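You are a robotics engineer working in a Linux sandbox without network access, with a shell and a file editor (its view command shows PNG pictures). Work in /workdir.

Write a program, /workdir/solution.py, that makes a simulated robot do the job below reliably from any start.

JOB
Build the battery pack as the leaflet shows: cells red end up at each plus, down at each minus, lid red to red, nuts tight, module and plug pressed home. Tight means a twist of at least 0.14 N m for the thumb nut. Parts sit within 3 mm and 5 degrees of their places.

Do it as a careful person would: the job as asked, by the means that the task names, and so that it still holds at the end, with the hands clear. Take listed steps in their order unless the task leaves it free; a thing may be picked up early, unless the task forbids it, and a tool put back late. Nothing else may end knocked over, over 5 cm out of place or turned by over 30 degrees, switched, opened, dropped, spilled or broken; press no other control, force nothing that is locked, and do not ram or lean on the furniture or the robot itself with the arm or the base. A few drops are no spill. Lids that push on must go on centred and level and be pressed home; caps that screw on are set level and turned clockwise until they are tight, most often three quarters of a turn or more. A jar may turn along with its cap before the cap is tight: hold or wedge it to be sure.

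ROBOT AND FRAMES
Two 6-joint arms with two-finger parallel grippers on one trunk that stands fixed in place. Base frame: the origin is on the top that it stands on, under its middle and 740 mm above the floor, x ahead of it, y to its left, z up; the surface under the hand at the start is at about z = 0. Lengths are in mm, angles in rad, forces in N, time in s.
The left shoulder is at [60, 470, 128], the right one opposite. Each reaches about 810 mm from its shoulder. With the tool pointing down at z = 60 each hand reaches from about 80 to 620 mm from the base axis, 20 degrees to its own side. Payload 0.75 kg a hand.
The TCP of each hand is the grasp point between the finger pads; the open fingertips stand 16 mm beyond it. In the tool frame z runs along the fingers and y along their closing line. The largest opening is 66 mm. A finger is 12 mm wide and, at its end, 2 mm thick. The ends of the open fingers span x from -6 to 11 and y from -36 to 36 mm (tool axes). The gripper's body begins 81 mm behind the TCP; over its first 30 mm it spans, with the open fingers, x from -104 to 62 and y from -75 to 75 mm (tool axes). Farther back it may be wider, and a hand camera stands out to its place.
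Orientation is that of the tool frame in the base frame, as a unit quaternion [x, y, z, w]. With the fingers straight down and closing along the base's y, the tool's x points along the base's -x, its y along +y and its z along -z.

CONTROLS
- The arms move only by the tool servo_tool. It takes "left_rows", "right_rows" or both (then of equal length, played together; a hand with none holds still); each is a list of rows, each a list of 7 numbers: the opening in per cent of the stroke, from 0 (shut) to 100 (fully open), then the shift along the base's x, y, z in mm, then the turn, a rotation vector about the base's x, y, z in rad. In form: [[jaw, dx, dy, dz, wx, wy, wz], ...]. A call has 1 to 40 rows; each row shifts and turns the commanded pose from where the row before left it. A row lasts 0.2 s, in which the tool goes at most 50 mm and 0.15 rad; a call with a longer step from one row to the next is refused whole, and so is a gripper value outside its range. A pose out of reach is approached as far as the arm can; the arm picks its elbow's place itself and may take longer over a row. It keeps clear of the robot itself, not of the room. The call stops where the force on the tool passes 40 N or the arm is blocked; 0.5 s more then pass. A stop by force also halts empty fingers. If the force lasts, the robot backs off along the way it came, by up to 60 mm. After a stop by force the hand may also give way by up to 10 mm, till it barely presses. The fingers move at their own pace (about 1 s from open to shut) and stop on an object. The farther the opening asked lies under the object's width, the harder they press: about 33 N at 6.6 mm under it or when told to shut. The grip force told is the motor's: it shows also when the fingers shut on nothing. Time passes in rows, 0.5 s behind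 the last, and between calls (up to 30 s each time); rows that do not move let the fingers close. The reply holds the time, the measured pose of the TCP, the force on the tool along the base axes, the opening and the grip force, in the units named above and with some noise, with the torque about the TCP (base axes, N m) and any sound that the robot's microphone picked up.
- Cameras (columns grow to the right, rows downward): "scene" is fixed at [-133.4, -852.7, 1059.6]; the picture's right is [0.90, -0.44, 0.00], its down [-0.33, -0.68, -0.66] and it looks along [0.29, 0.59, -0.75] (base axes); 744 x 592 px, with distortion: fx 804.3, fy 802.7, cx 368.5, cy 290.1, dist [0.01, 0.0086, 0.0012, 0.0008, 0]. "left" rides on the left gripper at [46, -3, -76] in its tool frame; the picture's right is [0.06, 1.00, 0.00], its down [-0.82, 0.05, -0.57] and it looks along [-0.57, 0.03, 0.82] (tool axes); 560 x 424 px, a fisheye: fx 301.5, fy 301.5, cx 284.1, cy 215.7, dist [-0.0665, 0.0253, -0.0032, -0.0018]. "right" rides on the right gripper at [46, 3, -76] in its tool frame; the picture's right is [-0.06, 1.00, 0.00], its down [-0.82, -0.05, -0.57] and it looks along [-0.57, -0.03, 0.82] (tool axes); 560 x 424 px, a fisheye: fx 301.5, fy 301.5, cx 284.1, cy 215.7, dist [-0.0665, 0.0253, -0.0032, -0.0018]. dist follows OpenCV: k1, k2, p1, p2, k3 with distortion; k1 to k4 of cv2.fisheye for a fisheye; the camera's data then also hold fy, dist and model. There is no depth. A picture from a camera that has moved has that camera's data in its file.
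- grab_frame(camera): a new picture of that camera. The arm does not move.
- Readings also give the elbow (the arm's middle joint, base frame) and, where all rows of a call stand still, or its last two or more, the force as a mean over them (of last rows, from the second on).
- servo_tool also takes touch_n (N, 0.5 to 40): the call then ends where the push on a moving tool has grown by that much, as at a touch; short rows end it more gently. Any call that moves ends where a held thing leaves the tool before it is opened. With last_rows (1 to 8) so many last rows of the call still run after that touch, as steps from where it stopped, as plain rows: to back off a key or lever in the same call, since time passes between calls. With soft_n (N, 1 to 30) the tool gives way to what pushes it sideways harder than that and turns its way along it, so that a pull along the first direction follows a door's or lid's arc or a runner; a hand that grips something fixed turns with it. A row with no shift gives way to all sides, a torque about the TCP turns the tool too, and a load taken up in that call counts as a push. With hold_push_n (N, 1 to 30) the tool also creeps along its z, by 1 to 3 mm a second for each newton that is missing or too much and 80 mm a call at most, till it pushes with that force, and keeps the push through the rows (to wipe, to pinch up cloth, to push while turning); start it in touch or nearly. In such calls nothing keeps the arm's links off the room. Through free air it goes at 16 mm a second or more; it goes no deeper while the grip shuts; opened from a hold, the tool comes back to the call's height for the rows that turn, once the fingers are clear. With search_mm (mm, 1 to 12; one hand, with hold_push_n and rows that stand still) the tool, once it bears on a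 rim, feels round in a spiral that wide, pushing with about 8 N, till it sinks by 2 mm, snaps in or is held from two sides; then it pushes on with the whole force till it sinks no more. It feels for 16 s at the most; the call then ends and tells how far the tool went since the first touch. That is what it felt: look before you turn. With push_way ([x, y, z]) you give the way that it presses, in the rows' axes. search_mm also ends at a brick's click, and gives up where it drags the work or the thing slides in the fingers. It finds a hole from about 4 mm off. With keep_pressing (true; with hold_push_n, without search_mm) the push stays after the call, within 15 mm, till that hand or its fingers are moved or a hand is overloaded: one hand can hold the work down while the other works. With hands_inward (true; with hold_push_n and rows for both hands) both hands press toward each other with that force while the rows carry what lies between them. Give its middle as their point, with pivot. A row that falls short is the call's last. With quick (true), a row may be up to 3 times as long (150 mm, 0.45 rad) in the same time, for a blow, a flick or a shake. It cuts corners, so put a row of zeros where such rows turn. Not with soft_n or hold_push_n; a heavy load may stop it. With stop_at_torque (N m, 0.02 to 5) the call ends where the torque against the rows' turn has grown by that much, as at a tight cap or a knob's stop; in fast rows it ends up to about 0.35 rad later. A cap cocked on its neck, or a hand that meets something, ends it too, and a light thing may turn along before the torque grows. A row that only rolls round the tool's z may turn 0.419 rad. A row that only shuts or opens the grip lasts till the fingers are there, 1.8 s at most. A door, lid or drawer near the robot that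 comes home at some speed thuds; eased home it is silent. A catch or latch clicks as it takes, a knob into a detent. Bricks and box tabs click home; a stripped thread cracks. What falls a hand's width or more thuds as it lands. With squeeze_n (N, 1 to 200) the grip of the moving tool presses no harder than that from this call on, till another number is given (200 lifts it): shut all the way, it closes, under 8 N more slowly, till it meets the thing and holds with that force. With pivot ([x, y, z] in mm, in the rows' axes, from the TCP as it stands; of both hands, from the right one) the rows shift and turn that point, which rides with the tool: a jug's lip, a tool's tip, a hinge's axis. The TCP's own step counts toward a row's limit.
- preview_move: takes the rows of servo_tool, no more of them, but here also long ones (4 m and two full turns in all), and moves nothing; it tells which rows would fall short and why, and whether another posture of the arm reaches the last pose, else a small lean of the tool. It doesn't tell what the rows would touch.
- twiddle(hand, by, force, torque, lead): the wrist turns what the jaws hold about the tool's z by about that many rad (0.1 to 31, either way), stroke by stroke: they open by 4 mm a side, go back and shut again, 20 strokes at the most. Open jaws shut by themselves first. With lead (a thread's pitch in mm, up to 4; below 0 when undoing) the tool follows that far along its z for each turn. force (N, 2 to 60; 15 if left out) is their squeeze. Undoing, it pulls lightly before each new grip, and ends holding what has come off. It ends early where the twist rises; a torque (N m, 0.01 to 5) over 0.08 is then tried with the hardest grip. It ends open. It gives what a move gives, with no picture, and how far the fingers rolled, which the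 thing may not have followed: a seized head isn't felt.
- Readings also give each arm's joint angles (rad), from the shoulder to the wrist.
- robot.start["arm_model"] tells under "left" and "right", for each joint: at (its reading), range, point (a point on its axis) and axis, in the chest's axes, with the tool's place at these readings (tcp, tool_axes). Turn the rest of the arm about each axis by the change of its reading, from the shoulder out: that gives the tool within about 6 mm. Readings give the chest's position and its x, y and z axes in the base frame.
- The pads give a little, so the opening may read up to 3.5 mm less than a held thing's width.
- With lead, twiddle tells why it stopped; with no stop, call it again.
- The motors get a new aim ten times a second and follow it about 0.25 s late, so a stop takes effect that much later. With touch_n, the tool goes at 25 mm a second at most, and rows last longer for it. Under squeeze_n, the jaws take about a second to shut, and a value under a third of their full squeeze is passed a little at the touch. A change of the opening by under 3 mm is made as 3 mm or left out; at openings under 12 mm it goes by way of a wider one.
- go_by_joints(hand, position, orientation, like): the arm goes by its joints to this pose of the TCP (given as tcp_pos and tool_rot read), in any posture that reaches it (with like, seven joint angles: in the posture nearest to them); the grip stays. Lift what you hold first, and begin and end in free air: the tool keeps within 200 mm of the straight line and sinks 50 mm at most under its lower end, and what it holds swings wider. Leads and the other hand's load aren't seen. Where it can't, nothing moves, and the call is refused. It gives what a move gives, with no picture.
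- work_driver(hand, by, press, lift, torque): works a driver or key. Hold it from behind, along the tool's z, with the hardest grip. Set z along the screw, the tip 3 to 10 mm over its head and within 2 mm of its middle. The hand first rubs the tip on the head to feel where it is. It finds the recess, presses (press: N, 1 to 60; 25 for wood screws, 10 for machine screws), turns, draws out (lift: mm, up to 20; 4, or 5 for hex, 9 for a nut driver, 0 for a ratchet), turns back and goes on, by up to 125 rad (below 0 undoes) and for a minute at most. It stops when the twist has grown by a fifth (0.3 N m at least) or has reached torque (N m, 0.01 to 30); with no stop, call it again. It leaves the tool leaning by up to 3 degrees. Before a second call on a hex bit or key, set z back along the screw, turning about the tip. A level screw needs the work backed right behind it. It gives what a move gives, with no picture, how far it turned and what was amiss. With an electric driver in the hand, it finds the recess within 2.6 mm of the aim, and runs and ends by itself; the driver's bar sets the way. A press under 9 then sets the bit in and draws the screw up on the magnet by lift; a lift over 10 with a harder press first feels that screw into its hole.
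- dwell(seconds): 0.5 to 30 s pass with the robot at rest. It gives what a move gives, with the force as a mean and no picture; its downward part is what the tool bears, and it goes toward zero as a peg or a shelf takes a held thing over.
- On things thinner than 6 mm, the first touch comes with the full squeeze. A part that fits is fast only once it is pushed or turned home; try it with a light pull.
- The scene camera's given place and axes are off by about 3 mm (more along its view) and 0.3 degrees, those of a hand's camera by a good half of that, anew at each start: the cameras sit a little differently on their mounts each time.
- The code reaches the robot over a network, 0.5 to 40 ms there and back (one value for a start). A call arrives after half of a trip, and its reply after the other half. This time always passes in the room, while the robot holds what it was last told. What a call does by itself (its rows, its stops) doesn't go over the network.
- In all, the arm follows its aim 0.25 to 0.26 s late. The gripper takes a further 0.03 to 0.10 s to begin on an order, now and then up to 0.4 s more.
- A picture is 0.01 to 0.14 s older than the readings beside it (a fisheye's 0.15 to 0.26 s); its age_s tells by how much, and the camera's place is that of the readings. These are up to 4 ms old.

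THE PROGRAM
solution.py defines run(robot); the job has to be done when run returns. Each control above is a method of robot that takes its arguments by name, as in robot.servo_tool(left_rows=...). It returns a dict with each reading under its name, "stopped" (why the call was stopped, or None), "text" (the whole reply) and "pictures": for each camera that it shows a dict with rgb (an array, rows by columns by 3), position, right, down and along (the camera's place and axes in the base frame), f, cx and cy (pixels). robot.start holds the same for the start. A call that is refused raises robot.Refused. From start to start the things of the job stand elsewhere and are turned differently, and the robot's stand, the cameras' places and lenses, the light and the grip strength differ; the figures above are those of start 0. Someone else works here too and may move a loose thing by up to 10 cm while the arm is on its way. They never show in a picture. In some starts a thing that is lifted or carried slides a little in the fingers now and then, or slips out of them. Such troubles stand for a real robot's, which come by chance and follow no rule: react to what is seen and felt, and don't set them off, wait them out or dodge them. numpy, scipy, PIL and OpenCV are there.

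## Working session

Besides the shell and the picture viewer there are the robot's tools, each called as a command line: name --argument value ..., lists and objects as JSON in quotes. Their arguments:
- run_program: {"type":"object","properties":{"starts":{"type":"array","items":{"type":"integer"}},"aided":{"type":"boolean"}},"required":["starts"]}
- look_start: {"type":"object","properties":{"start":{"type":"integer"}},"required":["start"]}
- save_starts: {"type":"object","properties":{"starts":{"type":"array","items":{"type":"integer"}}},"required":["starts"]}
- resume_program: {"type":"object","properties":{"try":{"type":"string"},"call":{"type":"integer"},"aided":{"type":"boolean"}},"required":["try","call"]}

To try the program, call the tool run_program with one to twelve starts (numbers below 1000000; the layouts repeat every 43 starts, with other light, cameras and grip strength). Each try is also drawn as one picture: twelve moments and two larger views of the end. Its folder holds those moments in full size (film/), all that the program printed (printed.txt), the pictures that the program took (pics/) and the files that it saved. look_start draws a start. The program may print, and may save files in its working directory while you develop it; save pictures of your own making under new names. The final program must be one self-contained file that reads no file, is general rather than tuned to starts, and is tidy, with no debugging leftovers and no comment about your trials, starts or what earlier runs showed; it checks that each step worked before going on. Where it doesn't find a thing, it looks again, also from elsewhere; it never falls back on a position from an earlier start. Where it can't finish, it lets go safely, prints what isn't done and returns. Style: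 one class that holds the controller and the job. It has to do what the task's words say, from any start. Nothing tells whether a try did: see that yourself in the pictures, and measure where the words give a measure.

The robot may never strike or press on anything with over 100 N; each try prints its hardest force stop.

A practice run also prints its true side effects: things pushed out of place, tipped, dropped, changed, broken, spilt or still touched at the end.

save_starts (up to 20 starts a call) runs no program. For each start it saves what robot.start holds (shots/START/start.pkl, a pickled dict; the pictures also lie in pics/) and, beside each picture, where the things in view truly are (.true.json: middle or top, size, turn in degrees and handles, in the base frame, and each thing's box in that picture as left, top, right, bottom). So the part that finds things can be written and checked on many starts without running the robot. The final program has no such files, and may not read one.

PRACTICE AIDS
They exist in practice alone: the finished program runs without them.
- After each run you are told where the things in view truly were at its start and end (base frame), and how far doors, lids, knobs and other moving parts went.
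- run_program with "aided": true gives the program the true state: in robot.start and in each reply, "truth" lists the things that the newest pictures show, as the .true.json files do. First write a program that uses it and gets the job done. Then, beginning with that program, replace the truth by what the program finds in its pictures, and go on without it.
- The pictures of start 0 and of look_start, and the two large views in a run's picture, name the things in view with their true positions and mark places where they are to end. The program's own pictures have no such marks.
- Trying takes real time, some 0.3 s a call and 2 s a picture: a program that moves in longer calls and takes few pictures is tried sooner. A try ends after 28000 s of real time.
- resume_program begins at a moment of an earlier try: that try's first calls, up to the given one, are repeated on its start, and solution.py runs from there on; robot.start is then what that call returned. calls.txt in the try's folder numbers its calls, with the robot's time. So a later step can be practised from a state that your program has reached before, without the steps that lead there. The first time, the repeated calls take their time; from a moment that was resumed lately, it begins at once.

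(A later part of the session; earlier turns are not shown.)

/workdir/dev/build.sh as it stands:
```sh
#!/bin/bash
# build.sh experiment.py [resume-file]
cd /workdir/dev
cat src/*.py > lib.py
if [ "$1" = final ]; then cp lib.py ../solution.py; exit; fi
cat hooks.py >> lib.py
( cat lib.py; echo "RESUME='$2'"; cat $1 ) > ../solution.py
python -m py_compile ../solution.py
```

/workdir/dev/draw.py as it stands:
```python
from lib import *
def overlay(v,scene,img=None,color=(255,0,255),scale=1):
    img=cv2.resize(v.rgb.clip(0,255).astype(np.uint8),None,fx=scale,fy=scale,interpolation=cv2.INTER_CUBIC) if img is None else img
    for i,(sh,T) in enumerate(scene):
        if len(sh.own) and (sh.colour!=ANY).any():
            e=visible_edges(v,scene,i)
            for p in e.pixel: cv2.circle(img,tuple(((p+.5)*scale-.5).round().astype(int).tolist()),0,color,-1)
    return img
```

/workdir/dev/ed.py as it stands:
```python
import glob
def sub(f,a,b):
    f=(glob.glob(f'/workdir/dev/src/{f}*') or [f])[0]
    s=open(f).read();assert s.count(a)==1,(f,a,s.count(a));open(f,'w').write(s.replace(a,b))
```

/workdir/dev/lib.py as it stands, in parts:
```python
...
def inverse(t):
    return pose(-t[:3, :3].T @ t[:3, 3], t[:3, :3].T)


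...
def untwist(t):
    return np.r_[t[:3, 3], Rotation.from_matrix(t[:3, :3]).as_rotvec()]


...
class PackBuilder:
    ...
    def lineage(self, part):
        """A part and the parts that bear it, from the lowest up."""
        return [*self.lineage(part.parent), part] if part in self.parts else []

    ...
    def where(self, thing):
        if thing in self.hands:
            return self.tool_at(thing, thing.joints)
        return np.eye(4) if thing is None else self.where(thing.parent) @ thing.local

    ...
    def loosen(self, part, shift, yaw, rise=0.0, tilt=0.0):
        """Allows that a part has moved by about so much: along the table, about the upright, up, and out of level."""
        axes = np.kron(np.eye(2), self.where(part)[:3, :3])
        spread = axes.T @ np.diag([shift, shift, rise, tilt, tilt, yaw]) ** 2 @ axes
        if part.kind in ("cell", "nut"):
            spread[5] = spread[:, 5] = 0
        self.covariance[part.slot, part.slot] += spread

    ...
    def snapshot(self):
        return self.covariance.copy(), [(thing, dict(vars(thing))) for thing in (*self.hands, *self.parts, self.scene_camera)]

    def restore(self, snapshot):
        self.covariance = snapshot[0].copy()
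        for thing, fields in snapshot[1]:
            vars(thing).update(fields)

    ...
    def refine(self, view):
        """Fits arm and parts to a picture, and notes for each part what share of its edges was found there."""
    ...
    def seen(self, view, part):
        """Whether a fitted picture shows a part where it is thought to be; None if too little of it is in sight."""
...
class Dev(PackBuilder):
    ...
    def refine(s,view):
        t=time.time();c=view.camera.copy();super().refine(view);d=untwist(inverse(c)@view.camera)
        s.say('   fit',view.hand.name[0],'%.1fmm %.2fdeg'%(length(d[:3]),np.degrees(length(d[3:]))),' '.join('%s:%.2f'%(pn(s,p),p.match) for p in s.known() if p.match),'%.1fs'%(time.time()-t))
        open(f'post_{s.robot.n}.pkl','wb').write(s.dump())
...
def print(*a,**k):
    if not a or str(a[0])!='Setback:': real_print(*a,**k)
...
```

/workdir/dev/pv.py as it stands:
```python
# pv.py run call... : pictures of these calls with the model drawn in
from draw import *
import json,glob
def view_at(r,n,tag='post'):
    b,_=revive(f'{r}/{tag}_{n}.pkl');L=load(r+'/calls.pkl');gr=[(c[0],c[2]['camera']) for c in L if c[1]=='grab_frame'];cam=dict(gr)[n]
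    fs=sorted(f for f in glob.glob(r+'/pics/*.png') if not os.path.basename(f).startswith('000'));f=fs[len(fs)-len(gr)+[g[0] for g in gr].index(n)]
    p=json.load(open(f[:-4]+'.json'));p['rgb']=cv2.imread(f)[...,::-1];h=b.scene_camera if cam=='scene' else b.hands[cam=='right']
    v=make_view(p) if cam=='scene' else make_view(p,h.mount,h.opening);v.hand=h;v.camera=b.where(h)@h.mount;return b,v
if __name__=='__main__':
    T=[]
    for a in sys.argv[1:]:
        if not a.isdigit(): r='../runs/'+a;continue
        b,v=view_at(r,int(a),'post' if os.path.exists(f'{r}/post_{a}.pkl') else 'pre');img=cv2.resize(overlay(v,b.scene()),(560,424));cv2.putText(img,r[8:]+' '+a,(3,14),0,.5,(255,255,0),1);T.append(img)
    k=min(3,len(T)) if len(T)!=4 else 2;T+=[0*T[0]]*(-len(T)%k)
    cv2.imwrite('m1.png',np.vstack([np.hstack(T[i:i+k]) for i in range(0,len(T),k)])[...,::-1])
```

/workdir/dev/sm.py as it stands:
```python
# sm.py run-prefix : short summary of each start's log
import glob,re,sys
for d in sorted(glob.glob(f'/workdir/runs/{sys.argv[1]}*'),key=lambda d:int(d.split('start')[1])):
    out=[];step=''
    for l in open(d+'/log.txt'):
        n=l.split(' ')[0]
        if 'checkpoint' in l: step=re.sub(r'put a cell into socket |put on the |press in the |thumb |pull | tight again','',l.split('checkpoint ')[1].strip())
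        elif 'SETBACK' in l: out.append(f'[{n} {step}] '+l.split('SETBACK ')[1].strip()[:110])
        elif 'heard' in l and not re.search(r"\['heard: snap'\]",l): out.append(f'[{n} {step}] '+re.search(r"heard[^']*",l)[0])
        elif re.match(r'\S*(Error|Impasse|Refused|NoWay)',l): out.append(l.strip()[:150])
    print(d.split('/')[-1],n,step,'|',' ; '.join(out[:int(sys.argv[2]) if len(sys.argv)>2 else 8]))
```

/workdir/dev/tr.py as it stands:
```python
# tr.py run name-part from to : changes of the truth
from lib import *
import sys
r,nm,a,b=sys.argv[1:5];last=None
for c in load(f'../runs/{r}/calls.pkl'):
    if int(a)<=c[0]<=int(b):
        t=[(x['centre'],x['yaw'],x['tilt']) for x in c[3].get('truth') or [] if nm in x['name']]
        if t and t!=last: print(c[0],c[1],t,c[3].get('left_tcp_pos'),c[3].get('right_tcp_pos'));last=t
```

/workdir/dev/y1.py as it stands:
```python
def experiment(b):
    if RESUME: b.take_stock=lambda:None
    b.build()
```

```bash
cd /workdir/dev; export OMP_NUM_THREADS=1; python - <<'E'
from ed import sub
sub('65','''    def confirm(self, view, part):
        """Makes sure that a part and what bears it are where they are thought to be."""
        for link in self.lineage(part):
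            if self.seen(view, link) is False:
''','''    def follow(self, view, part):
        """Whether a part that isn't seen where it was has only been shifted a little along the table."""
        before = self.snapshot()
        self.loosen(part, 4, 0.06)
        self.refine(view)
        if self.seen(view, part) and part.match > 0.55:
            return True
        self.restore(before)
        view.camera = self.where(view.hand) @ view.hand.mount
        return False

    def confirm(self, view, part):
        """Makes sure that a part and what bears it are where they are thought to be."""
        for link in self.lineage(part):
            if self.seen(view, link) is False and (link.parent or not self.follow(view, link)):
''')
E
./build.sh y1.py; cat > t3.py <<'E'
from pv import *
import lib
class T:
    n=0;truth=None
    def say(s,*a): print('   ',*a)
for r,n in [('041_start45',400),('041_start54',339),('040_start80',435),('040_start80',470)]:
    b,v=view_at('../runs/'+r,n,'pre');b.robot=T();print(r,n)
    os.chdir('/tmp');b.refine(v);c0=b.where(b.cradle);print(b.follow(v,b.cradle),untwist(b.where(b.cradle)@inverse(c0))[5]*57,(b.where(b.cradle)-c0)[:3,3]);os.chdir('/workdir/dev')
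E
python t3.py; python chk.py 041
```

```text
041_start45 400
       fit l 0.6mm 0.30deg cr0:0.32 st1:0.84 sp8:0.51 li9:0.21 nu11:0.07 0.2s
       fit l 0.5mm 0.12deg cr0:0.89 st1:0.91 sp8:0.98 li9:0.38 nu11:0.55 0.3s
      seen cr0 0.89 0.89 7735
True -1.562087427407407 [-2.27  0.29  0.  ]
041_start54 339
       fit l 0.2mm 0.19deg cr0:0.09 st1:0.98 sp8:0.03 li9:0.04 nu11:0.04 0.3s
       fit l 0.5mm 0.10deg cr0:0.73 st1:0.99 sp8:0.83 li9:0.63 nu11:0.67 0.3s
      seen cr0 0.73 0.97 11616
True -4.478350620131892 [ 2.44 -6.96 -0.  ]
040_start80 435
       fit r 0.1mm 0.06deg cr0:0.17 st1:0.99 li9:0.16 nu11:0.96 0.1s
       fit r 0.2mm 0.06deg cr0:0.76 st1:0.99 sp8:0.96 li9:0.55 nu11:0.92 0.2s
      seen cr0 0.76 0.94 4451
True 1.2613899346972954 [-2.24 -1.27  0.  ]
040_start80 470
       fit r 0.3mm 0.04deg cr0:0.11 st1:1.00 li9:0.14 nu11:0.75 0.1s
       fit r 0.4mm 0.08deg cr0:0.78 st1:1.00 sp8:0.41 li9:0.45 nu11:0.30 0.2s
      seen cr0 0.78 0.91 3271
True 1.038262452590425 [-1.05 -0.43  0.  ]
041_start44 12 worst 1.4 mm 1 deg {} cradle moved 4 mm -1 deg [0.2, 0.19, 0.24, 0.11, 0.22] Fmax 18
041_start45 12 worst 1.4 mm 4 deg {'plug': (np.float64(1.3503882874318627), 4)} cradle moved 14 mm -7 deg [0.16, 0.18, 0.26, 0.21, 0.21] Fmax 17
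041_start46 12 worst 296.0 mm 90 deg {'module': (np.float64(296.03863737162646), 1.0), 'plug': (np.float64(166.85682538218487), 90), 'n1': (np.float64(7.208274014197991), 89)} cradle moved 2 mm 1 deg [0.18, 0.28] Fmax 13
041_start47 12 worst 1.3 mm 1 deg {} cradle moved 5 mm -3 deg [0.12, 0.22, 0.16, 0.23, 0.19] Fmax 16
041_start48 12 worst 1.5 mm 2 deg {} cradle moved 4 mm 3 deg [0.18, 0.14, 0.17, 0.15, 0.16, 0.18] Fmax 20
041_start49 12 worst 1.7 mm 1 deg {} cradle moved 3 mm -4 deg [0.19, 0.2, 0.2, 0.2] Fmax 27
041_start50 11 worst 434.2 mm 180 deg {'module': (np.float64(434.2224206814976), 108.0), 'plug': (np.float64(320.5017655869375), 90), 'n0': (np.float64(0.681754214806844), 180)} cradle moved 1 mm 1 deg [] Fmax 15
041_start52 12 worst 1.2 mm 0 deg {} cradle moved 1 mm 0 deg [0.18, 0.17, 0.17, 0.13, 0.18] Fmax 17
041_start53 12 worst 1.7 mm 1 deg {} cradle moved 6 mm -4 deg [0.2, 0.17, 0.24, 0.27] Fmax 18
041_start54 12 worst 1.7 mm 1 deg {} cradle moved 3 mm -5 deg [0.15, 0.18, 0.14, 0.19, 0.14, 0.16] Fmax 16
041_start56 12 worst 1.5 mm 2 deg {} cradle moved 9 mm -4 deg [0.21, 0.17, 0.16, 0.2] Fmax 31
041_start57 12 worst 1.5 mm 2 deg {} cradle moved 4 mm -2 deg [0.12, 0.19, 0.16, 0.11, 0.11, 0.17, 0.17] Fmax 18
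```

```bash
cd /workdir/dev; export OMP_NUM_THREADS=1; ./build.sh y1.py; cd /tmp && timeout 500 python /workdir/dev/fake.py 4 2>&1 | tail -5
```

```text
Not done: set on thumb nut 2
Not done: tighten thumb nut 2
Not done: press in the module
Not done: press in the plug
9 setbacks; real 220 s
```

run_program --starts '[59,60,63,64,65,66,68,69,70,72,73,74]' --aided true

```text
start 59: the program ran to its end; ended at 1344 s after 689 calls; force stops 0; side effects: none; picture: runs/046_start59/film.png
truly, at the start (base frame, mm): cell cradle middle [239.0, 152.0, 45.0], turned -3.0 degrees; teal cell middle [351.0, 291.0, 38.0], turned -130.0 degrees; teal cell middle [345.0, 346.0, 38.0], turned -80.0 degrees; teal cell middle [177.0, 286.0, 9.0], turned 164.0 degrees; teal cell middle [320.0, 317.0, 38.0], turned 20.0 degrees; teal cell middle [375.0, 321.0, 38.0], turned 70.0 degrees; teal cell middle [327.0, 262.0, 38.0], turned 120.0 degrees; yellow cell spacer middle [185.0, -157.0, 6.0], turned -99.0 degrees; contact lid middle [270.0, 1.0, 10.0], turned -91.0 degrees; thumb nut middle [417.0, 133.0, 8.0], turned 79.0 degrees; thumb nut middle [385.0, -148.0, 8.0], turned -58.0 degrees; blue protection module middle [389.0, 439.0, 9.0], turned 117.0 degrees; orange link plug middle [331.0, -160.0, 6.0], turned -91.0 degrees; cell stand middle [336.0, 304.0, 10.0], turned -130.0 degrees; battery pack leaflet middle [549.0, 142.0, 133.0], turned -91.0 degrees
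truly, at the end (base frame, mm): cell cradle middle [239.0, 167.0, 45.0], turned 2.0 degrees; teal cell middle [228.0, 166.0, 42.0], turned -148.0 degrees; teal cell middle [250.0, 167.0, 42.0], turned -128.0 degrees; teal cell middle [273.0, 168.0, 42.0], turned 12.0 degrees; teal cell middle [294.0, 169.0, 42.0], turned 61.0 degrees; teal cell middle [184.0, 165.0, 42.0], turned 66.0 degrees; teal cell middle [206.0, 166.0, 42.0], turned 177.0 degrees; yellow cell spacer middle [239.0, 167.0, 69.0], turned -179.0 degrees; contact lid middle [240.0, 166.0, 84.0], turned 2.0 degrees; thumb nut middle [160.0, 164.0, 93.0], turned 137.0 degrees; thumb nut middle [318.0, 169.0, 93.0], turned -38.0 degrees; blue protection module middle [218.0, 166.0, 95.0], turned 2.0 degrees; orange link plug middle [276.0, 168.0, 103.0], turned 1.0 degrees; cell stand middle [336.0, 304.0, 10.0], turned -129.0 degrees; battery pack leaflet middle [549.0, 142.0, 133.0], turned -91.0 degrees
3 setbacks; real 1167 s

start 60: the program ran to its end; ended at 1346 s after 689 calls; force stops 0; side effects: none; picture: runs/046_start60/film.png
truly, at the start (base frame, mm): cell cradle middle [294.0, 89.0, 45.0], turned -90.0 degrees; teal cell middle [163.0, 245.0, 38.0], turned -89.0 degrees; teal cell middle [122.0, 282.0, 38.0], turned -39.0 degrees; teal cell middle [123.0, 206.0, 38.0], turned 11.0 degrees; teal cell middle [123.0, 244.0, 38.0], turned 61.0 degrees; teal cell middle [313.0, 348.0, 9.0], turned 99.0 degrees; teal cell middle [163.0, 207.0, 38.0], turned 161.0 degrees; yellow cell spacer middle [160.0, 43.0, 6.0], turned 130.0 degrees; contact lid middle [168.0, -142.0, 10.0], turned -101.0 degrees; thumb nut middle [309.0, -64.0, 8.0], turned -6.0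 degrees; thumb nut middle [236.0, -98.0, 8.0], turned -136.0 degrees; blue protection module middle [231.0, 375.0, 9.0], turned -76.0 degrees; orange link plug middle [472.0, -105.0, 6.0], turned 154.0 degrees; battery pack leaflet middle [494.0, 174.0, 133.0], turned -89.0 degrees; cell stand middle [143.0, 244.0, 10.0], turned -89.0 degrees
truly, at the end (base frame, mm): cell cradle middle [302.0, 75.0, 45.0], turned -90.0 degrees; teal cell middle [302.0, 86.0, 42.0], turned 150.0 degrees; teal cell middle [302.0, 20.0, 42.0], turned -56.0 degrees; teal cell middle [302.0, 130.0, 42.0], turned 55.0 degrees; teal cell middle [302.0, 64.0, 42.0], turned 60.0 degrees; teal cell middle [302.0, 42.0, 42.0], turned -176.0 degrees; teal cell middle [302.0, 108.0, 42.0], turned 146.0 degrees; yellow cell spacer middle [302.0, 75.0, 69.0], turned 90.0 degrees; contact lid middle [302.0, 75.0, 84.0], turned -90.0 degrees; thumb nut middle [302.0, -4.0, 93.0], turned 12.0 degrees; thumb nut middle [302.0, 154.0, 93.0], turned -101.0 degrees; blue protection module middle [302.0, 97.0, 95.0], turned -90.0 degrees; orange link plug middle [302.0, 39.0, 102.0], turned 90.0 degrees; cell stand middle [142.0, 245.0, 10.0], turned -89.0 degrees; battery pack leaflet middle [494.0, 174.0, 133.0], turned -89.0 degrees
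2 setbacks; real 1081 s

start 63: the program ran to its end; ended at 1402 s after 714 calls; force stops 0; side effects: none; picture: runs/046_start63/film.png
truly, at the start (base frame, mm): cell cradle middle [335.0, -77.0, 45.0], turned -95.0 degrees; teal cell middle [181.0, 151.0, 38.0], turned -54.0 degrees; teal cell middle [126.0, 158.0, 38.0], turned -4.0 degrees; teal cell middle [171.0, 97.0, 38.0], turned 46.0 degrees; teal cell middle [149.0, 128.0, 38.0], turned 96.0 degrees; teal cell middle [318.0, 165.0, 9.0], turned 0.0 degrees; teal cell middle [203.0, 121.0, 38.0], turned -164.0 degrees; yellow cell spacer middle [105.0, -166.0, 6.0], turned 32.0 degrees; contact lid middle [261.0, -382.0, 10.0], turned 118.0 degrees; thumb nut middle [259.0, -133.0, 8.0], turned 117.0 degrees; thumb nut middle [399.0, -322.0, 8.0], turned 116.0 degrees; blue protection module middle [236.0, 301.0, 9.0], turned -79.0 degrees; orange link plug middle [379.0, -391.0, 6.0], turned -121.0 degrees; battery pack leaflet middle [536.0, -10.0, 133.0], turned -82.0 degrees; cell stand middle [165.0, 140.0, 10.0], turned -54.0 degrees
truly, at the end (base frame, mm): cell cradle middle [341.0, -76.0, 45.0], turned -95.0 degrees; teal cell middle [342.0, -65.0, 42.0], turned -51.0 degrees; teal cell middle [344.0, -43.0, 42.0], turned -44.0 degrees; teal cell middle [345.0, -21.0, 42.0], turned 50.0 degrees; teal cell middle [340.0, -86.0, 42.0], turned 98.0 degrees; teal cell middle [338.0, -109.0, 42.0], turned -87.0 degrees; teal cell middle [337.0, -131.0, 42.0], turned 7.0 degrees; yellow cell spacer middle [341.0, -76.0, 69.0], turned 85.0 degrees; contact lid middle [341.0, -76.0, 84.0], turned -94.0 degrees; thumb nut middle [335.0, -154.0, 93.0], turned -55.0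 degrees; thumb nut middle [347.0, 3.0, 93.0], turned -121.0 degrees; blue protection module middle [342.0, -53.0, 95.0], turned -94.0 degrees; orange link plug middle [338.0, -112.0, 102.0], turned 86.0 degrees; cell stand middle [164.0, 137.0, 10.0], turned -52.0 degrees
0 setbacks; real 1149 s

start 64: the program ran to its end; ended at 1325 s after 665 calls; force stops 0; side effects: none; picture: runs/046_start64/film.png
truly, at the start (base frame, mm): cell cradle middle [299.0, 63.0, 45.0], turned 159.0 degrees; teal cell middle [207.0, 226.0, 38.0], turned -113.0 degrees; teal cell middle [185.0, 276.0, 38.0], turned -63.0 degrees; teal cell middle [155.0, 207.0, 38.0], turned -13.0 degrees; teal cell middle [170.0, 242.0, 38.0], turned 37.0 degrees; teal cell middle [310.0, 260.0, 9.0], turned -53.0 degrees; teal cell middle [192.0, 191.0, 38.0], turned 137.0 degrees; yellow cell spacer middle [95.0, 7.0, 6.0], turned -101.0 degrees; contact lid middle [185.0, -131.0, 10.0], turned -87.0 degrees; thumb nut middle [271.0, -171.0, 8.0], turned 92.0 degrees; thumb nut middle [369.0, -113.0, 8.0], turned -42.0 degrees; blue protection module middle [290.0, 374.0, 9.0], turned -18.0 degrees; orange link plug middle [440.0, -201.0, 6.0], turned -79.0 degrees; battery pack leaflet middle [537.0, 96.0, 133.0], turned -95.0 degrees; cell stand middle [188.0, 234.0, 10.0], turned -113.0 degrees
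truly, at the end (base frame, mm): cell cradle middle [300.0, 66.0, 45.0], turned 161.0 degrees; teal cell middle [311.0, 63.0, 42.0], turned -140.0 degrees; teal cell middle [249.0, 84.0, 42.0], turned -29.0 degrees; teal cell middle [352.0, 48.0, 42.0], turned 125.0 degrees; teal cell middle [290.0, 70.0, 42.0], turned 131.0 degrees; teal cell middle [269.0, 77.0, 42.0], turned 171.0 degrees; teal cell middle [331.0, 56.0, 42.0], turned -166.0 degrees; yellow cell spacer middle [301.0, 67.0, 69.0], turned 160.0 degrees; contact lid middle [300.0, 66.0, 84.0], turned 161.0 degrees; thumb nut middle [375.0, 40.0, 93.0], turned 76.0 degrees; thumb nut middle [226.0, 92.0, 93.0], turned -56.0 degrees; blue protection module middle [321.0, 59.0, 95.0], turned 161.0 degrees; orange link plug middle [266.0, 78.0, 102.0], turned 160.0 degrees; cell stand middle [188.0, 233.0, 10.0], turned -113.0 degrees
1 setbacks; real 1032 s

start 65: the program ran to its end; ended at 1230 s after 649 calls; force stops 0; side effects: none; picture: runs/046_start65/film.png
truly, at the start (base frame, mm): cell cradle middle [164.0, 37.0, 45.0], turned -18.0 degrees; teal cell middle [272.0, 302.0, 38.0], turned -96.0 degrees; teal cell middle [236.0, 344.0, 38.0], turned -46.0 degrees; teal cell middle [228.0, 268.0, 38.0], turned 4.0 degrees; teal cell middle [232.0, 306.0, 38.0], turned 54.0 degrees; teal cell middle [276.0, 339.0, 38.0], turned 104.0 degrees; teal cell middle [268.0, 264.0, 38.0], turned 154.0 degrees; yellow cell spacer middle [83.0, -119.0, 6.0], turned -164.0 degrees; contact lid middle [280.0, -175.0, 10.0], turned -92.0 degrees; thumb nut middle [339.0, -107.0, 8.0], turned -144.0 degrees; thumb nut middle [381.0, -37.0, 8.0], turned 57.0 degrees; blue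 protection module middle [364.0, 445.0, 9.0], turned -85.0 degrees; orange link plug middle [394.0, -229.0, 6.0], turned 53.0 degrees; cell stand middle [252.0, 304.0, 10.0], turned -96.0 degrees; battery pack leaflet middle [534.0, 124.0, 133.0], turned -83.0 degrees
truly, at the end (base frame, mm): cell cradle middle [163.0, 41.0, 45.0], turned -22.0 degrees; teal cell middle [153.0, 45.0, 42.0], turned -172.0 degrees; teal cell middle [215.0, 20.0, 42.0], turned -32.0 degrees; teal cell middle [194.0, 28.0, 42.0], turned 123.0 degrees; teal cell middle [174.0, 37.0, 42.0], turned 128.0 degrees; teal cell middle [112.0, 60.0, 42.0], turned 44.0 degrees; teal cell middle [133.0, 53.0, 42.0], turned -177.0 degrees; yellow cell spacer middle [163.0, 41.0, 69.0], turned -22.0 degrees; contact lid middle [164.0, 40.0, 84.0], turned -22.0 degrees; thumb nut middle [90.0, 70.0, 93.0], turned -168.0 degrees; thumb nut middle [237.0, 12.0, 93.0], turned 12.0 degrees; blue protection module middle [143.0, 48.0, 95.0], turned -22.0 degrees; orange link plug middle [197.0, 27.0, 102.0], turned 158.0 degrees; cell stand middle [252.0, 303.0, 10.0], turned -97.0 degrees; battery pack leaflet middle [534.0, 124.0, 133.0], turned -83.0 degrees
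0 setbacks; real 1009 s

start 66: the program ran to its end; ended at 1250 s after 651 calls; force stops 0; side effects: none; picture: runs/046_start66/film.png
truly, at the start (base frame, mm): cell cradle middle [247.0, 23.0, 45.0], turned 90.0 degrees; teal cell middle [280.0, 215.0, 38.0], turned -90.0 degrees; teal cell middle [240.0, 253.0, 38.0], turned -40.0 degrees; teal cell middle [94.0, 28.0, 9.0], turned -172.0 degrees; teal cell middle [240.0, 215.0, 38.0], turned 60.0 degrees; teal cell middle [350.0, 284.0, 9.0], turned -127.0 degrees; teal cell middle [280.0, 177.0, 38.0], turned 160.0 degrees; yellow cell spacer middle [154.0, -180.0, 6.0], turned -110.0 degrees; contact lid middle [328.0, -201.0, 10.0], turned -92.0 degrees; thumb nut middle [370.0, -46.0, 8.0], turned -43.0 degrees; thumb nut middle [384.0, -198.0, 8.0], turned -43.0 degrees; blue protection module middle [124.0, 256.0, 9.0], turned 168.0 degrees; orange link plug middle [425.0, -298.0, 6.0], turned 71.0 degrees; battery pack leaflet middle [523.0, 109.0, 133.0], turned -93.0 degrees; cell stand middle [260.0, 215.0, 10.0], turned -90.0 degrees
truly, at the end (base frame, mm): cell cradle middle [248.0, 20.0, 45.0], turned 87.0 degrees; teal cell middle [244.0, -35.0, 42.0], turned 132.0 degrees; teal cell middle [251.0, 75.0, 42.0], turned -88.0 degrees; teal cell middle [249.0, 52.0, 42.0], turned 175.0 degrees; teal cell middle [248.0, 30.0, 42.0], turned 56.0 degrees; teal cell middle [247.0, 9.0, 42.0], turned 46.0 degrees; teal cell middle [246.0, -13.0, 42.0], turned 111.0 degrees; yellow cell spacer middle [248.0, 20.0, 69.0], turned -94.0 degrees; contact lid middle [248.0, 20.0, 84.0], turned 87.0 degrees; thumb nut middle [252.0, 98.0, 93.0], turned -62.0 degrees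; thumb nut middle [243.0, -59.0, 93.0], turned -37.0 degrees; blue protection module middle [247.0, -2.0, 95.0], turned 87.0 degrees; orange link plug middle [250.0, 56.0, 102.0], turned 88.0 degrees; cell stand middle [260.0, 215.0, 10.0], turned -90.0 degrees; battery pack leaflet middle [523.0, 109.0, 133.0], turned -93.0 degrees
0 setbacks; real 980 s

start 68: the program ran to its end; ended at 1134 s after 551 calls; force stops 0; side effects: none; picture: runs/046_start68/film.png
truly, at the start (base frame, mm): cell cradle middle [256.0, 32.0, 45.0], turned -107.0 degrees; teal cell middle [191.0, 212.0, 38.0], turned -97.0 degrees; teal cell middle [155.0, 255.0, 38.0], turned -47.0 degrees; teal cell middle [147.0, 179.0, 38.0], turned 3.0 degrees; teal cell middle [151.0, 217.0, 38.0], turned 53.0 degrees; teal cell middle [360.0, 323.0, 9.0], turned 67.0 degrees; teal cell middle [186.0, 175.0, 38.0], turned 153.0 degrees; yellow cell spacer middle [141.0, -41.0, 6.0], turned -95.0 degrees; contact lid middle [242.0, -209.0, 10.0], turned -96.0 degrees; thumb nut middle [379.0, 16.0, 8.0], turned 91.0 degrees; thumb nut middle [335.0, -138.0, 8.0], turned -81.0 degrees; blue protection module middle [375.0, 389.0, 9.0], turned 83.0 degrees; orange link plug middle [341.0, -206.0, 6.0], turned -87.0 degrees; battery pack leaflet middle [519.0, 40.0, 133.0], turned -91.0 degrees; cell stand middle [171.0, 215.0, 10.0], turned -97.0 degrees
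truly, at the end (base frame, mm): cell cradle middle [258.0, 28.0, 45.0], turned -110.0 degrees; teal cell middle [262.0, 39.0, 42.0], turned 129.0 degrees; teal cell middle [240.0, -24.0, 42.0], turned -90.0 degrees; teal cell middle [277.0, 80.0, 42.0], turned 34.0 degrees; teal cell middle [255.0, 17.0, 42.0], turned 40.0 degrees; teal cell middle [247.0, -3.0, 42.0], turned 152.0 degrees; teal cell middle [270.0, 58.0, 42.0], turned 110.0 degrees; yellow cell spacer middle [258.0, 28.0, 69.0], turned -110.0 degrees; contact lid middle [258.0, 28.0, 84.0], turned -110.0 degrees; thumb nut middle [285.0, 102.0, 93.0], turned 72.0 degrees; thumb nut middle [231.0, -46.0, 93.0], turned -114.0 degrees; blue protection module middle [265.0, 49.0, 95.0], turned -110.0 degrees; orange link plug middle [245.0, -6.0, 102.0], turned 72.0 degrees; cell stand middle [171.0, 215.0, 10.0], turned -96.0 degrees
0 setbacks; real 893 s

start 69: the program ran to its end; ended at 1316 s after 655 calls; force stops 0; side effects: none; picture: runs/046_start69/film.png
truly, at the start (base frame, mm): cell cradle middle [262.0, 80.0, 45.0], turned 179.0 degrees; teal cell middle [321.0, 200.0, 38.0], turned -102.0 degrees; teal cell middle [290.0, 245.0, 38.0], turned -52.0 degrees; teal cell middle [274.0, 171.0, 38.0], turned -2.0 degrees; teal cell middle [282.0, 208.0, 38.0], turned 48.0 degrees; teal cell middle [397.0, 306.0, 9.0], turned 180.0 degrees; teal cell middle [313.0, 162.0, 38.0], turned 148.0 degrees; yellow cell spacer middle [90.0, -101.0, 6.0], turned -102.0 degrees; contact lid middle [239.0, -195.0, 10.0], turned -94.0 degrees; thumb nut middle [300.0, -16.0, 8.0], turned 17.0 degrees; thumb nut middle [315.0, -200.0, 8.0], turned 90.0 degrees; blue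 protection module middle [307.0, 316.0, 9.0], turned -78.0 degrees; orange link plug middle [425.0, -236.0, 6.0], turned 93.0 degrees; cell stand middle [301.0, 204.0, 10.0], turned -102.0 degrees; battery pack leaflet middle [528.0, 24.0, 133.0], turned -90.0 degrees
truly, at the end (base frame, mm): cell cradle middle [262.0, 84.0, 45.0], turned 178.0 degrees; teal cell middle [317.0, 83.0, 42.0], turned -136.0 degrees; yellow cell spacer middle [262.0, 85.0, 69.0], turned 178.0 degrees; contact lid middle [262.0, 85.0, 84.0], turned 178.0 degrees; thumb nut middle [341.0, 82.0, 93.0], turned -6.0 degrees; thumb nut middle [183.0, 87.0, 93.0], turned 70.0 degrees; blue protection module middle [284.0, 84.0, 95.0], turned 178.0 degrees; orange link plug middle [226.0, 85.0, 102.0], turned -2.0 degrees; cell stand middle [301.0, 205.0, 10.0], turned -103.0 degrees
0 setbacks; real 1050 s

start 70: the program ran to its end; ended at 1422 s after 693 calls; force stops 0; side effects: none; picture: runs/046_start70/film.png
truly, at the start (base frame, mm): cell cradle middle [288.0, -29.0, 45.0], turned 180.0 degrees; teal cell middle [174.0, 117.0, 38.0], turned -100.0 degrees; teal cell middle [141.0, 162.0, 38.0], turned -50.0 degrees; teal cell middle [128.0, 87.0, 38.0], turned 0.0 degrees; teal cell middle [134.0, 124.0, 38.0], turned 50.0 degrees; teal cell middle [374.0, 146.0, 9.0], turned 87.0 degrees; teal cell middle [167.0, 80.0, 38.0], turned 150.0 degrees; yellow cell spacer middle [100.0, -179.0, 6.0], turned -112.0 degrees; contact lid middle [268.0, -353.0, 10.0], turned -68.0 degrees; thumb nut middle [373.0, -200.0, 8.0], turned 56.0 degrees; thumb nut middle [529.0, -290.0, 8.0], turned 10.0 degrees; blue protection module middle [266.0, 221.0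, 9.0], turned 28.0 degrees; orange link plug middle [466.0, -437.0, 6.0], turned -136.0 degrees; battery pack leaflet middle [528.0, -38.0, 133.0], turned -98.0 degrees; cell stand middle [154.0, 121.0, 10.0], turned -100.0 degrees
truly, at the end (base frame, mm): cell cradle middle [289.0, -36.0, 45.0], turned 175.0 degrees; teal cell middle [300.0, -36.0, 42.0], turned 61.0 degrees; teal cell middle [234.0, -30.0, 42.0], turned 14.0 degrees; teal cell middle [344.0, -40.0, 42.0], turned -40.0 degrees; teal cell middle [278.0, -35.0, 42.0], turned 141.0 degrees; teal cell middle [256.0, -33.0, 42.0], turned 176.0 degrees; teal cell middle [322.0, -38.0, 42.0], turned 20.0 degrees; yellow cell spacer middle [289.0, -35.0, 69.0], turned 175.0 degrees; contact lid middle [288.0, -36.0, 84.0], turned 175.0 degrees; thumb nut middle [367.0, -43.0, 93.0], turned -99.0 degrees; thumb nut middle [210.0, -29.0, 93.0], turned -151.0 degrees; blue protection module middle [310.0, -37.0, 95.0], turned 175.0 degrees; orange link plug middle [252.0, -33.0, 102.0], turned 174.0 degrees
2 setbacks; real 1082 s

start 72: the program ran to its end; ended at 1278 s after 658 calls; force stops 0; side effects: none; picture: runs/046_start72/film.png
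truly, at the start (base frame, mm): cell cradle middle [184.0, 6.0, 45.0], turned -115.0 degrees; teal cell middle [274.0, 206.0, 9.0], turned -153.0 degrees; teal cell middle [135.0, 234.0, 38.0], turned -38.0 degrees; teal cell middle [137.0, 158.0, 38.0], turned 12.0 degrees; teal cell middle [136.0, 196.0, 38.0], turned 62.0 degrees; teal cell middle [297.0, 308.0, 9.0], turned 153.0 degrees; teal cell middle [177.0, 159.0, 38.0], turned 162.0 degrees; yellow cell spacer middle [-41.0, -189.0, 6.0], turned 45.0 degrees; contact lid middle [194.0, -231.0, 10.0], turned -84.0 degrees; thumb nut middle [328.0, -130.0, 8.0], turned -127.0 degrees; thumb nut middle [288.0, -240.0, 8.0], turned -77.0 degrees; blue protection module middle [155.0, 296.0, 9.0], turned -97.0 degrees; orange link plug middle [350.0, -254.0, 6.0], turned 142.0 degrees; battery pack leaflet middle [492.0, 26.0, 133.0], turned -94.0 degrees; cell stand middle [156.0, 196.0, 10.0], turned -88.0 degrees
truly, at the end (base frame, mm): cell cradle middle [185.0, 8.0, 45.0], turned -113.0 degrees; teal cell middle [172.0, -23.0, 42.0], turned -2.0 degrees; teal cell middle [164.0, -43.0, 42.0], turned -78.0 degrees; teal cell middle [206.0, 58.0, 42.0], turned 32.0 degrees; teal cell middle [181.0, -3.0, 42.0], turned 35.0 degrees; teal cell middle [190.0, 17.0, 42.0], turned -136.0 degrees; teal cell middle [198.0, 38.0, 42.0], turned 122.0 degrees; yellow cell spacer middle [185.0, 8.0, 69.0], turned 67.0 degrees; contact lid middle [185.0, 8.0, 84.0], turned -113.0 degrees; thumb nut middle [155.0, -65.0, 93.0], turned -155.0 degrees; thumb nut middle [216.0, 80.0, 93.0], turned -124.0 degrees; blue protection module middle [194.0, 29.0, 95.0], turned -113.0 degrees; orange link plug middle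 [171.0, -25.0, 102.0], turned -112.0 degrees; cell stand middle [155.0, 196.0, 10.0], turned -88.0 degrees
0 setbacks; real 1019 s

start 73: the program ran to its end; ended at 1242 s after 639 calls; force stops 0; side effects: none; picture: runs/046_start73/film.png
truly, at the start (base frame, mm): cell cradle middle [289.0, -45.0, 45.0], turned 20.0 degrees; teal cell middle [327.0, 115.0, 9.0], turned 153.0 degrees; teal cell middle [240.0, 153.0, 38.0], turned -40.0 degrees; teal cell middle [240.0, 77.0, 38.0], turned 10.0 degrees; teal cell middle [240.0, 115.0, 38.0], turned 60.0 degrees; teal cell middle [125.0, 191.0, 9.0], turned -107.0 degrees; teal cell middle [280.0, 77.0, 38.0], turned 160.0 degrees; yellow cell spacer middle [61.0, -146.0, 6.0], turned -121.0 degrees; contact lid middle [242.0, -343.0, 10.0], turned -89.0 degrees; thumb nut middle [221.0, -210.0, 8.0], turned 171.0 degrees; thumb nut middle [264.0, -203.0, 8.0], turned -98.0 degrees; blue protection module middle [179.0, 273.0, 9.0], turned 128.0 degrees; orange link plug middle [440.0, -365.0, 6.0], turned 46.0 degrees; cell stand middle [260.0, 115.0, 10.0], turned -90.0 degrees; battery pack leaflet middle [531.0, -51.0, 133.0], turned -92.0 degrees
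truly, at the end (base frame, mm): cell cradle middle [302.0, -58.0, 45.0], turned 26.0 degrees; teal cell middle [292.0, -64.0, 42.0], turned 57.0 degrees; teal cell middle [351.0, -35.0, 42.0], turned -135.0 degrees; teal cell middle [252.0, -83.0, 42.0], turned 172.0 degrees; teal cell middle [311.0, -54.0, 42.0], turned -4.0 degrees; teal cell middle [331.0, -44.0, 42.0], turned 113.0 degrees; teal cell middle [272.0, -73.0, 42.0], turned 66.0 degrees; yellow cell spacer middle [302.0, -59.0, 69.0], turned -155.0 degrees; contact lid middle [302.0, -59.0, 84.0], turned 26.0 degrees; thumb nut middle [373.0, -24.0, 93.0], turned -130.0 degrees; thumb nut middle [231.0, -93.0, 93.0], turned -109.0 degrees; blue protection module middle [282.0, -69.0, 95.0], turned 26.0 degrees; orange link plug middle [334.0, -43.0, 102.0], turned -156.0 degrees; cell stand middle [260.0, 115.0, 10.0], turned -90.0 degrees
0 setbacks; real 969 s

start 74: the program ran to its end; ended at 1042 s after 572 calls; force stops 0; side effects: none; picture: runs/046_start74/film.png
truly, at the start (base frame, mm): cell cradle middle [222.0, 0.0, 45.0], turned 178.0 degrees; teal cell middle [328.0, 310.0, 38.0], turned -84.0 degrees; teal cell middle [284.0, 343.0, 38.0], turned -34.0 degrees; teal cell middle [292.0, 268.0, 38.0], turned 16.0 degrees; teal cell middle [288.0, 306.0, 38.0], turned 66.0 degrees; teal cell middle [350.0, 398.0, 9.0], turned 130.0 degrees; teal cell middle [332.0, 272.0, 38.0], turned 166.0 degrees; yellow cell spacer middle [132.0, 126.0, 6.0], turned 7.0 degrees; contact lid middle [228.0, -176.0, 10.0], turned 116.0 degrees; thumb nut middle [316.0, -71.0, 8.0], turned -78.0 degrees; thumb nut middle [316.0, -202.0, 8.0], turned -132.0 degrees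; blue protection module middle [213.0, 401.0, 9.0], turned -55.0 degrees; orange link plug middle [279.0, -313.0, 6.0], turned -8.0 degrees; cell stand middle [308.0, 308.0, 10.0], turned -84.0 degrees; battery pack leaflet middle [545.0, 41.0, 133.0], turned -89.0 degrees
truly, at the end (base frame, mm): cell cradle middle [223.0, 3.0, 45.0], turned 180.0 degrees; teal cell middle [278.0, 3.0, 42.0], turned -136.0 degrees; teal cell middle [168.0, 3.0, 43.0], turned -11.0 degrees; teal cell middle [234.0, 3.0, 42.0], turned 145.0 degrees; teal cell middle [213.0, 3.0, 43.0], turned 148.0 degrees; teal cell middle [190.0, 3.0, 43.0], turned 74.0 degrees; teal cell middle [256.0, 2.0, 42.0], turned -156.0 degrees; yellow cell spacer middle [224.0, 3.0, 69.0], turned -1.0 degrees; contact lid middle [223.0, 3.0, 84.0], turned 180.0 degrees; thumb nut middle [114.0, 16.0, 10.0], turned -87.0 degrees; thumb nut middle [302.0, 2.0, 93.0], turned -166.0 degrees; blue protection module middle [213.0, 401.0, 9.0], turned -55.0 degrees; orange link plug middle [279.0, -313.0, 6.0], turned -8.0 degrees; cell stand middle [308.0, 308.0, 10.0], turned -84.0 degrees
Can't go on: too many setbacks in a row
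Not done: set on thumb nut 2
Not done: tighten thumb nut 2
Not done: press in the module
Not done: press in the plug
13 setbacks; real 811 s
```

```bash
cd /workdir/dev; export OMP_NUM_THREADS=1; python sm.py 046 14; python chk.py 046
```

```text
046_start59 688 end | [634 plug] the plug sits askew in the fingers ; [639 plug] the plug sits askew in the fingers ; [643 plug] the plug sits askew in the fingers
046_start60 688 end | [388 tighten nut 1] the cradle is not where it was ; [444 set on nut 2] the nut is not where it was
046_start63 713 end | 
046_start64 664 end | [298 set on nut 1] the nut is not where it was
046_start65 648 end | 
046_start66 650 end | 
046_start68 550 end | 
046_start69 653 end | 
046_start70 692 end | [249 lid] the lid is not where it was ; [429 set on nut 2] the right arm was stopped: stopped in row 9 (right hand): the held thing left the tool; the commanded pose is 
046_start72 657 end | 
046_start73 638 end | 
046_start74 571 set on nut 2 | [370 set on nut 2] the nut is not where it was ; [455 set on nut 2] the nut doesn't go into its place ; [521 set on nut 2] the nut doesn't go into its place ; [543 set on nut 2] heard: thud ; [545 set on nut 2] the nut is not where it was ; [551 set on nut 2] no way to bring the nut to its place ; [554 set on nut 2] no way to bring the nut to its place ; [557 set on nut 2] no way to bring the nut to its place ; [559 set on nut 2] no way to bring the nut to its place ; [561 set on nut 2] no way to bring the nut to its place ; [563 set on nut 2] no way to bring the nut to its place ; [565 set on nut 2] no way to bring the nut to its place ; [567 set on nut 2] no way to bring the nut to its place ; [569 set on nut 2] no way to bring the nut to its place
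046_start59 12 worst 1.5 mm 3 deg {} cradle moved 15 mm 5 deg [0.16, 0.16, 0.22, 0.14, 0.16] Fmax 29
046_start60 12 worst 0.5 mm 0 deg {} cradle moved 16 mm 0 deg [0.12, 0.22, 0.1, 0.15, 0.2, 0.13, 0.21, 0.21] Fmax 29
046_start63 12 worst 1.5 mm 1 deg {} cradle moved 6 mm 0 deg [0.23, 0.23, 0.13, 0.24, 0.18] Fmax 16
046_start64 12 worst 1.4 mm 1 deg {} cradle moved 3 mm 2 deg [0.19, 0.25, 0.23, 0.2] Fmax 17
046_start65 12 worst 1.8 mm 0 deg {} cradle moved 4 mm -4 deg [0.15, 0.2, 0.15, 0.22, 0.16, 0.15, 0.16] Fmax 15
046_start66 12 worst 1.4 mm 1 deg {} cradle moved 3 mm -3 deg [0.18, 0.21, 0.21, 0.22] Fmax 16
046_start68 12 worst 1.4 mm 2 deg {} cradle moved 4 mm -3 deg [0.2, 0.18, 0.2, 0.27] Fmax 18
046_start69 12 worst 1.2 mm 2 deg {} cradle moved 4 mm -1 deg [0.2, 0.11, 0.19, 0.14, 0.21, 0.18] Fmax 19
046_start70 12 worst 1.3 mm 1 deg {} cradle moved 7 mm -5 deg [0.2, 0.21, 0.15, 0.2, 0.19] Fmax 19
046_start72 12 worst 1.4 mm 1 deg {} cradle moved 2 mm 2 deg [0.27, 0.18, 0.17, 0.19] Fmax 30
046_start73 12 worst 1.5 mm 2 deg {} cradle moved 18 mm 6 deg [0.2, 0.16, 0.22, 0.13, 0.17] Fmax 22
046_start74 12 worst 408.5 mm 178 deg {'module': (np.float64(408.5042105046165), 125.0), 'plug': (np.float64(342.8352373954579), 90), 'n1': (np.float64(6.37259758654193), 178)} cradle moved 3 mm 2 deg [0.21, 0.17] Fmax 15
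```

```bash
cd /workdir/dev; export OMP_NUM_THREADS=1; awk '$1>=352 && $1<=425' ../runs/046_start74/log.txt | grep -v "seen cr0" | cut -c1-160
```

```text
352   roll 0.20 T 0.12 F [ 1. -0.  5.] w 19.1 [(93.0, -142.0)]
353   roll 0.20 T 0.24 F [ 2. -1.  5.] w 19.1 [(93.0, -154.0)]
354   roll 0.20 T 0.27 F [ 3. -5.  6.] w 19.1 [(93.0, -162.0)]
354   pull 0.21
357    fit l 0.7mm 0.26deg cr0:0.78 st1:0.99 sp8:0.77 li9:0.39 nu10:0.73 nu11:0.79 0.3s
357   seen nu11 0.79 0.71 3334
358   nudge [ 0.3 -0.5 -0.4] F [ 2. -4.  1.] w 32.0
359   set_jaw F [-1.  2. -1.] w 19.5
360   roll 0.20 T 0.19 F [ 4. -5.  3.] w 19.1 [(93.0, -162.0)]
361   roll 0.20 T 0.23 F [ 3. -5.  4.] w 19.1 [(93.0, -166.0)]
362   roll 0.20 T 0.11 F [ 3. -7.  3.] w 19.1 [(93.0, -166.0)]
363   roll 0.20 T -0.03 F [-0. -1.  0.] w 18.2 [(93.0, -167.0)]
363   pull 0.17
366    fit l 0.9mm 0.19deg cr0:0.98 sp8:0.71 li9:0.37 nu10:0.84 nu11:0.68 0.2s
366   seen nu11 0.68 0.82 1960
366 == checkpoint set on thumb nut 2
366   choose nu10 right -1.0 0.34 direct
370    fit r 0.4mm 0.09deg cr0:1.00 0.1s
370   seen nu10 0.00 0.04 1394 NOT [-86.   9.   0.]
370    fit r 0.3mm 0.04deg cr0:1.00 0.1s
370   seen nu10 0.00 0.04 1400 NOT [-86.   9.   0.]
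370    fit r 0.3mm 0.04deg cr0:1.00 0.0s
370   seen nu10 0.00 0.00 0 hidden [ 86. -66. -90.]
370   spot r nu10 True 0.97 [232. -61.   0.] [-2. -1.  0.]
370    fit r 0.2mm 0.12deg cr0:0.99 nu10:0.38 0.1s
370 SETBACK the nut is not where it was
371 ! go_by_joints [] None
373 ! go_by_joints [] None
373 == checkpoint set on thumb nut 2
376    fit r 0.6mm 0.26deg cr0:0.99 li9:0.52 nu11:0.69 pl13:0.97 0.2s
376    fit r 0.1mm 0.03deg cr0:0.99 li9:0.54 nu11:0.69 pl13:0.97 0.1s
376   seen nu10 0.00 0.00 0 hidden [ 86. -65. -90.]
376   spot r nu10 True 0.99 [230. -62.   0.] [ 0. -0.  0.]
376    fit r 0.2mm 0.04deg cr0:0.99 li9:0.54 nu10:0.93 nu11:0.68 pl13:0.97 0.1s
376 == checkpoint set on thumb nut 2
376   choose nu10 right -1.0 0.44 direct
379    fit r 0.7mm 0.07deg cr0:0.41 st1:0.99 ce3:0.94 ce4:0.71 ce5:1.00 ce7:0.93 sp8:1.00 li9:0.56 nu10:0.52 mo12:0.17 0.2s
379   seen nu10 0.52 0.60 1371
381    fit r 0.4mm 0.05deg cr0:0.19 st1:0.89 ce3:0.89 ce4:0.78 ce5:0.89 ce7:0.95 sp8:0.50 li9:0.62 nu10:0.38 0.2s
381   seen nu10 0.38 0.58 2067
383   nudge [-0.1  0.2  0.4] F [ 1. -0.  1.] w 32.0
384   set_jaw F [-0. -2.  4.] w 19.5
386    fit r 0.4mm 0.04deg cr0:0.42 st1:0.97 ce3:0.95 ce4:0.86 ce5:0.94 sp8:1.00 li9:0.74 nu10:0.25 0.2s
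386   seen nu10 0.25 0.63 2837 hidden [ 1. -0. -0.]
386    fit r 0.0mm 0.00deg cr0:0.43 st1:0.97 ce3:0.95 ce4:0.86 ce5:0.94 sp8:1.00 li9:0.74 nu10:0.42 0.2s
386   seen nu10 0.42 0.67 2894
388    fit r 0.8mm 0.14deg cr0:0.88 st1:0.98 sp8:0.12 li9:0.55 nu10:0.65 nu11:0.87 mo12:0.35 0.3s
388   seen nu10 0.65 0.58 2776
390    fit r 0.3mm 0.06deg cr0:0.89 st1:0.97 sp8:0.72 li9:0.62 nu10:0.67 nu11:0.76 mo12:0.30 0.3s
390   seen nu10 0.67 0.59 2744
392   nudge [-0.2 -0.  -0.2] F [ 1.  5. -1.] w 19.5
393   nudge [-0.2  0.1  0.3] F [0. 5. 0.] w 19.5
394   nudge [-0.2  0.3  1.1] F [-0.  4.  1.] w 19.5
396    fit r 0.2mm 0.05deg cr0:0.89 st1:0.95 sp8:0.92 li9:0.68 nu10:0.70 nu11:0.80 mo12:0.27 0.3s
396   seen nu10 0.70 0.56 2743
396   thread False  [2.7 3.4]
398    fit r 0.2mm 0.04deg cr0:0.91 st1:0.95 sp8:0.95 li9:0.61 nu10:0.75 nu11:0.78 mo12:0.31 0.3s
398   seen nu10 0.75 0.59 2736
400   nudge [0.2 1.8 1.6] F [-1. -4. -1.] w 19.5
401   nudge [0.1 1.1 0.2] F [0. 5. 1.] w 19.5
402   nudge [ 0.3  0.3 -0.9] F [ 0.  0. -2.] w 19.5
403   nudge [0.5 1.2 3. ] F [1. 4. 0.] w 19.5
405    fit r 0.1mm 0.03deg cr0:0.92 st1:0.98 sp8:0.87 li9:0.65 nu10:0.71 nu11:0.83 mo12:0.30 0.3s
405   seen nu10 0.71 0.58 2731
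405   thread False  [1.2 3.7]
407    fit r 0.1mm 0.02deg cr0:0.93 st1:0.98 sp8:0.77 li9:0.59 nu10:0.68 nu11:0.73 mo12:0.36 0.3s
407   seen nu10 0.68 0.58 2721
409   nudge [ 0.3 -0.1 -0.1] F [1. 5. 0.] w 19.5
410   nudge [ 0.  -0.8 -0.2] F [ 0.  3. -0.] w 19.5
411   nudge [ 0.2 -0.   0. ] F [ 1.  2. -0.] w 19.5
412   nudge [0.4 1.4 2.3] F [-1. -5. -0.] w 19.5
414    fit r 0.1mm 0.03deg cr0:0.91 st1:0.98 sp8:0.94 li9:0.64 nu10:0.72 nu11:0.81 mo12:0.32 0.3s
414   seen nu10 0.72 0.59 2719
414   thread False  [1.2 3.4]
416    fit r 0.1mm 0.03deg cr0:0.92 st1:0.93 sp8:0.72 li9:0.62 nu10:0.67 nu11:0.81 mo12:0.36 0.3s
416   seen nu10 0.67 0.58 2705
418   nudge [-0.   0.4  0.4] F [1. 1. 1.] w 19.5
419   nudge [-0.4 -1.  -0.5] F [-2. -4. -1.] w 19.5
420   nudge [-0.1  1.1  0.7] F [-2. -5. -1.] w 19.5
421   nudge [-0.1  1.   0.7] F [0. 2. 0.] w 19.5
422   nudge [-0.2 -0.8 -0.4] F [ 0.  3. -0.] w 19.5
423   nudge [0.1 0.5 0.6] F [0. 3. 1.] w 19.5
425    fit r 1.1mm 0.31deg cr0:0.91 st1:0.98 sp8:0.90 li9:0.65 nu10:0.70 nu11:0.83 mo12:0.37 0.2s
425   seen nu10 0.70 0.59 2700
425   thread False  [0.7 6.4]
```

```bash
cd /workdir/dev; export OMP_NUM_THREADS=1; python pv.py 046_start74 370 376 379 381 386 396; python tr.py 046_start74 nut 360 400 | cut -c1-200 | head -20
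```

```text
360 servo_tool [([316.0, -71.0, 8.0], -78.0, 0), ([302.0, 2.0, 93.0], -162.0, 0)] [302.6, 0.7, 107.0] [310.9, -470.7, 237.6]
361 servo_tool [([316.0, -71.0, 8.0], -78.0, 0), ([302.0, 2.0, 93.0], -166.0, 0)] [301.9, 0.1, 106.6] [310.9, -470.7, 237.6]
362 servo_tool [([316.0, -71.0, 8.0], -78.0, 0), ([302.0, 3.0, 93.0], -166.0, 0)] [300.1, -0.7, 106.7] [310.9, -470.7, 237.6]
363 servo_tool [([316.0, -71.0, 8.0], -78.0, 0), ([302.0, 2.0, 93.0], -167.0, 0)] [297.9, -1.4, 106.8] [310.9, -470.7, 237.6]
365 servo_tool [([316.0, -71.0, 8.0], -78.0, 0), ([302.0, 2.0, 93.0], -166.0, 0)] [297.0, 3.7, 138.8] [310.9, -470.7, 237.6]
369 servo_tool [([230.0, -62.0, 8.0], -121.0, 180), ([302.0, 2.0, 93.0], -166.0, 0)] [315.9, 472.1, 243.7] [320.0, -75.6, 73.6]
384 servo_tool [([230.0, -62.0, 8.0], -122.0, 180), ([302.0, 2.0, 93.0], -166.0, 0)] [317.1, 472.2, 245.3] [231.0, -56.9, 18.9]
385 servo_tool [([229.0, -62.0, 44.0], -122.0, 180), ([302.0, 2.0, 93.0], -166.0, 0)] [317.1, 472.2, 245.3] [230.3, -57.2, 54.9]
387 servo_tool [([144.0, 4.0, 132.0], -140.0, 178), ([302.0, 2.0, 93.0], -166.0, 0)] [317.2, 472.2, 245.3] [146.4, 9.5, 142.0]
389 servo_tool [([144.0, 7.0, 112.0], -140.0, 176), ([302.0, 2.0, 93.0], -166.0, 0)] [317.3, 472.2, 245.3] [146.6, 11.0, 122.9]
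391 servo_tool [([143.0, 4.0, 107.0], -140.0, 175), ([302.0, 2.0, 93.0], -166.0, 0)] [317.3, 472.2, 245.3] [145.6, 9.1, 118.1]
392 servo_tool [([143.0, 4.0, 106.0], -140.0, 175), ([302.0, 2.0, 93.0], -166.0, 0)] [317.3, 472.2, 245.3] [145.2, 8.9, 116.2]
393 servo_tool [([143.0, 4.0, 104.0], -140.0, 175), ([302.0, 2.0, 93.0], -166.0, 0)] [317.3, 472.2, 245.3] [145.2, 8.9, 114.7]
394 servo_tool [([143.0, 5.0, 102.0], -140.0, 175), ([302.0, 2.0, 93.0], -166.0, 0)] [317.3, 472.2, 245.4] [145.2, 9.0, 113.0]
395 servo_tool [([142.0, 2.0, 98.0], -140.0, 176), ([302.0, 2.0, 93.0], -166.0, 0)] [317.3, 472.2, 245.3] [144.8, 6.7, 109.1]
397 servo_tool [([142.0, 5.0, 112.0], -140.0, 175), ([302.0, 2.0, 93.0], -166.0, 0)] [317.3, 472.2, 245.3] [144.6, 9.6, 122.1]
399 servo_tool [([143.0, 3.0, 107.0], -140.0, 177), ([302.0, 2.0, 93.0], -166.0, 0)] [317.4, 472.2, 245.3] [145.1, 8.2, 118.1]
400 servo_tool [([143.0, 7.0, 108.0], -140.0, 177), ([302.0, 2.0, 93.0], -166.0, 0)] [317.4, 472.2, 245.3] [145.6, 11.8, 118.3]
```

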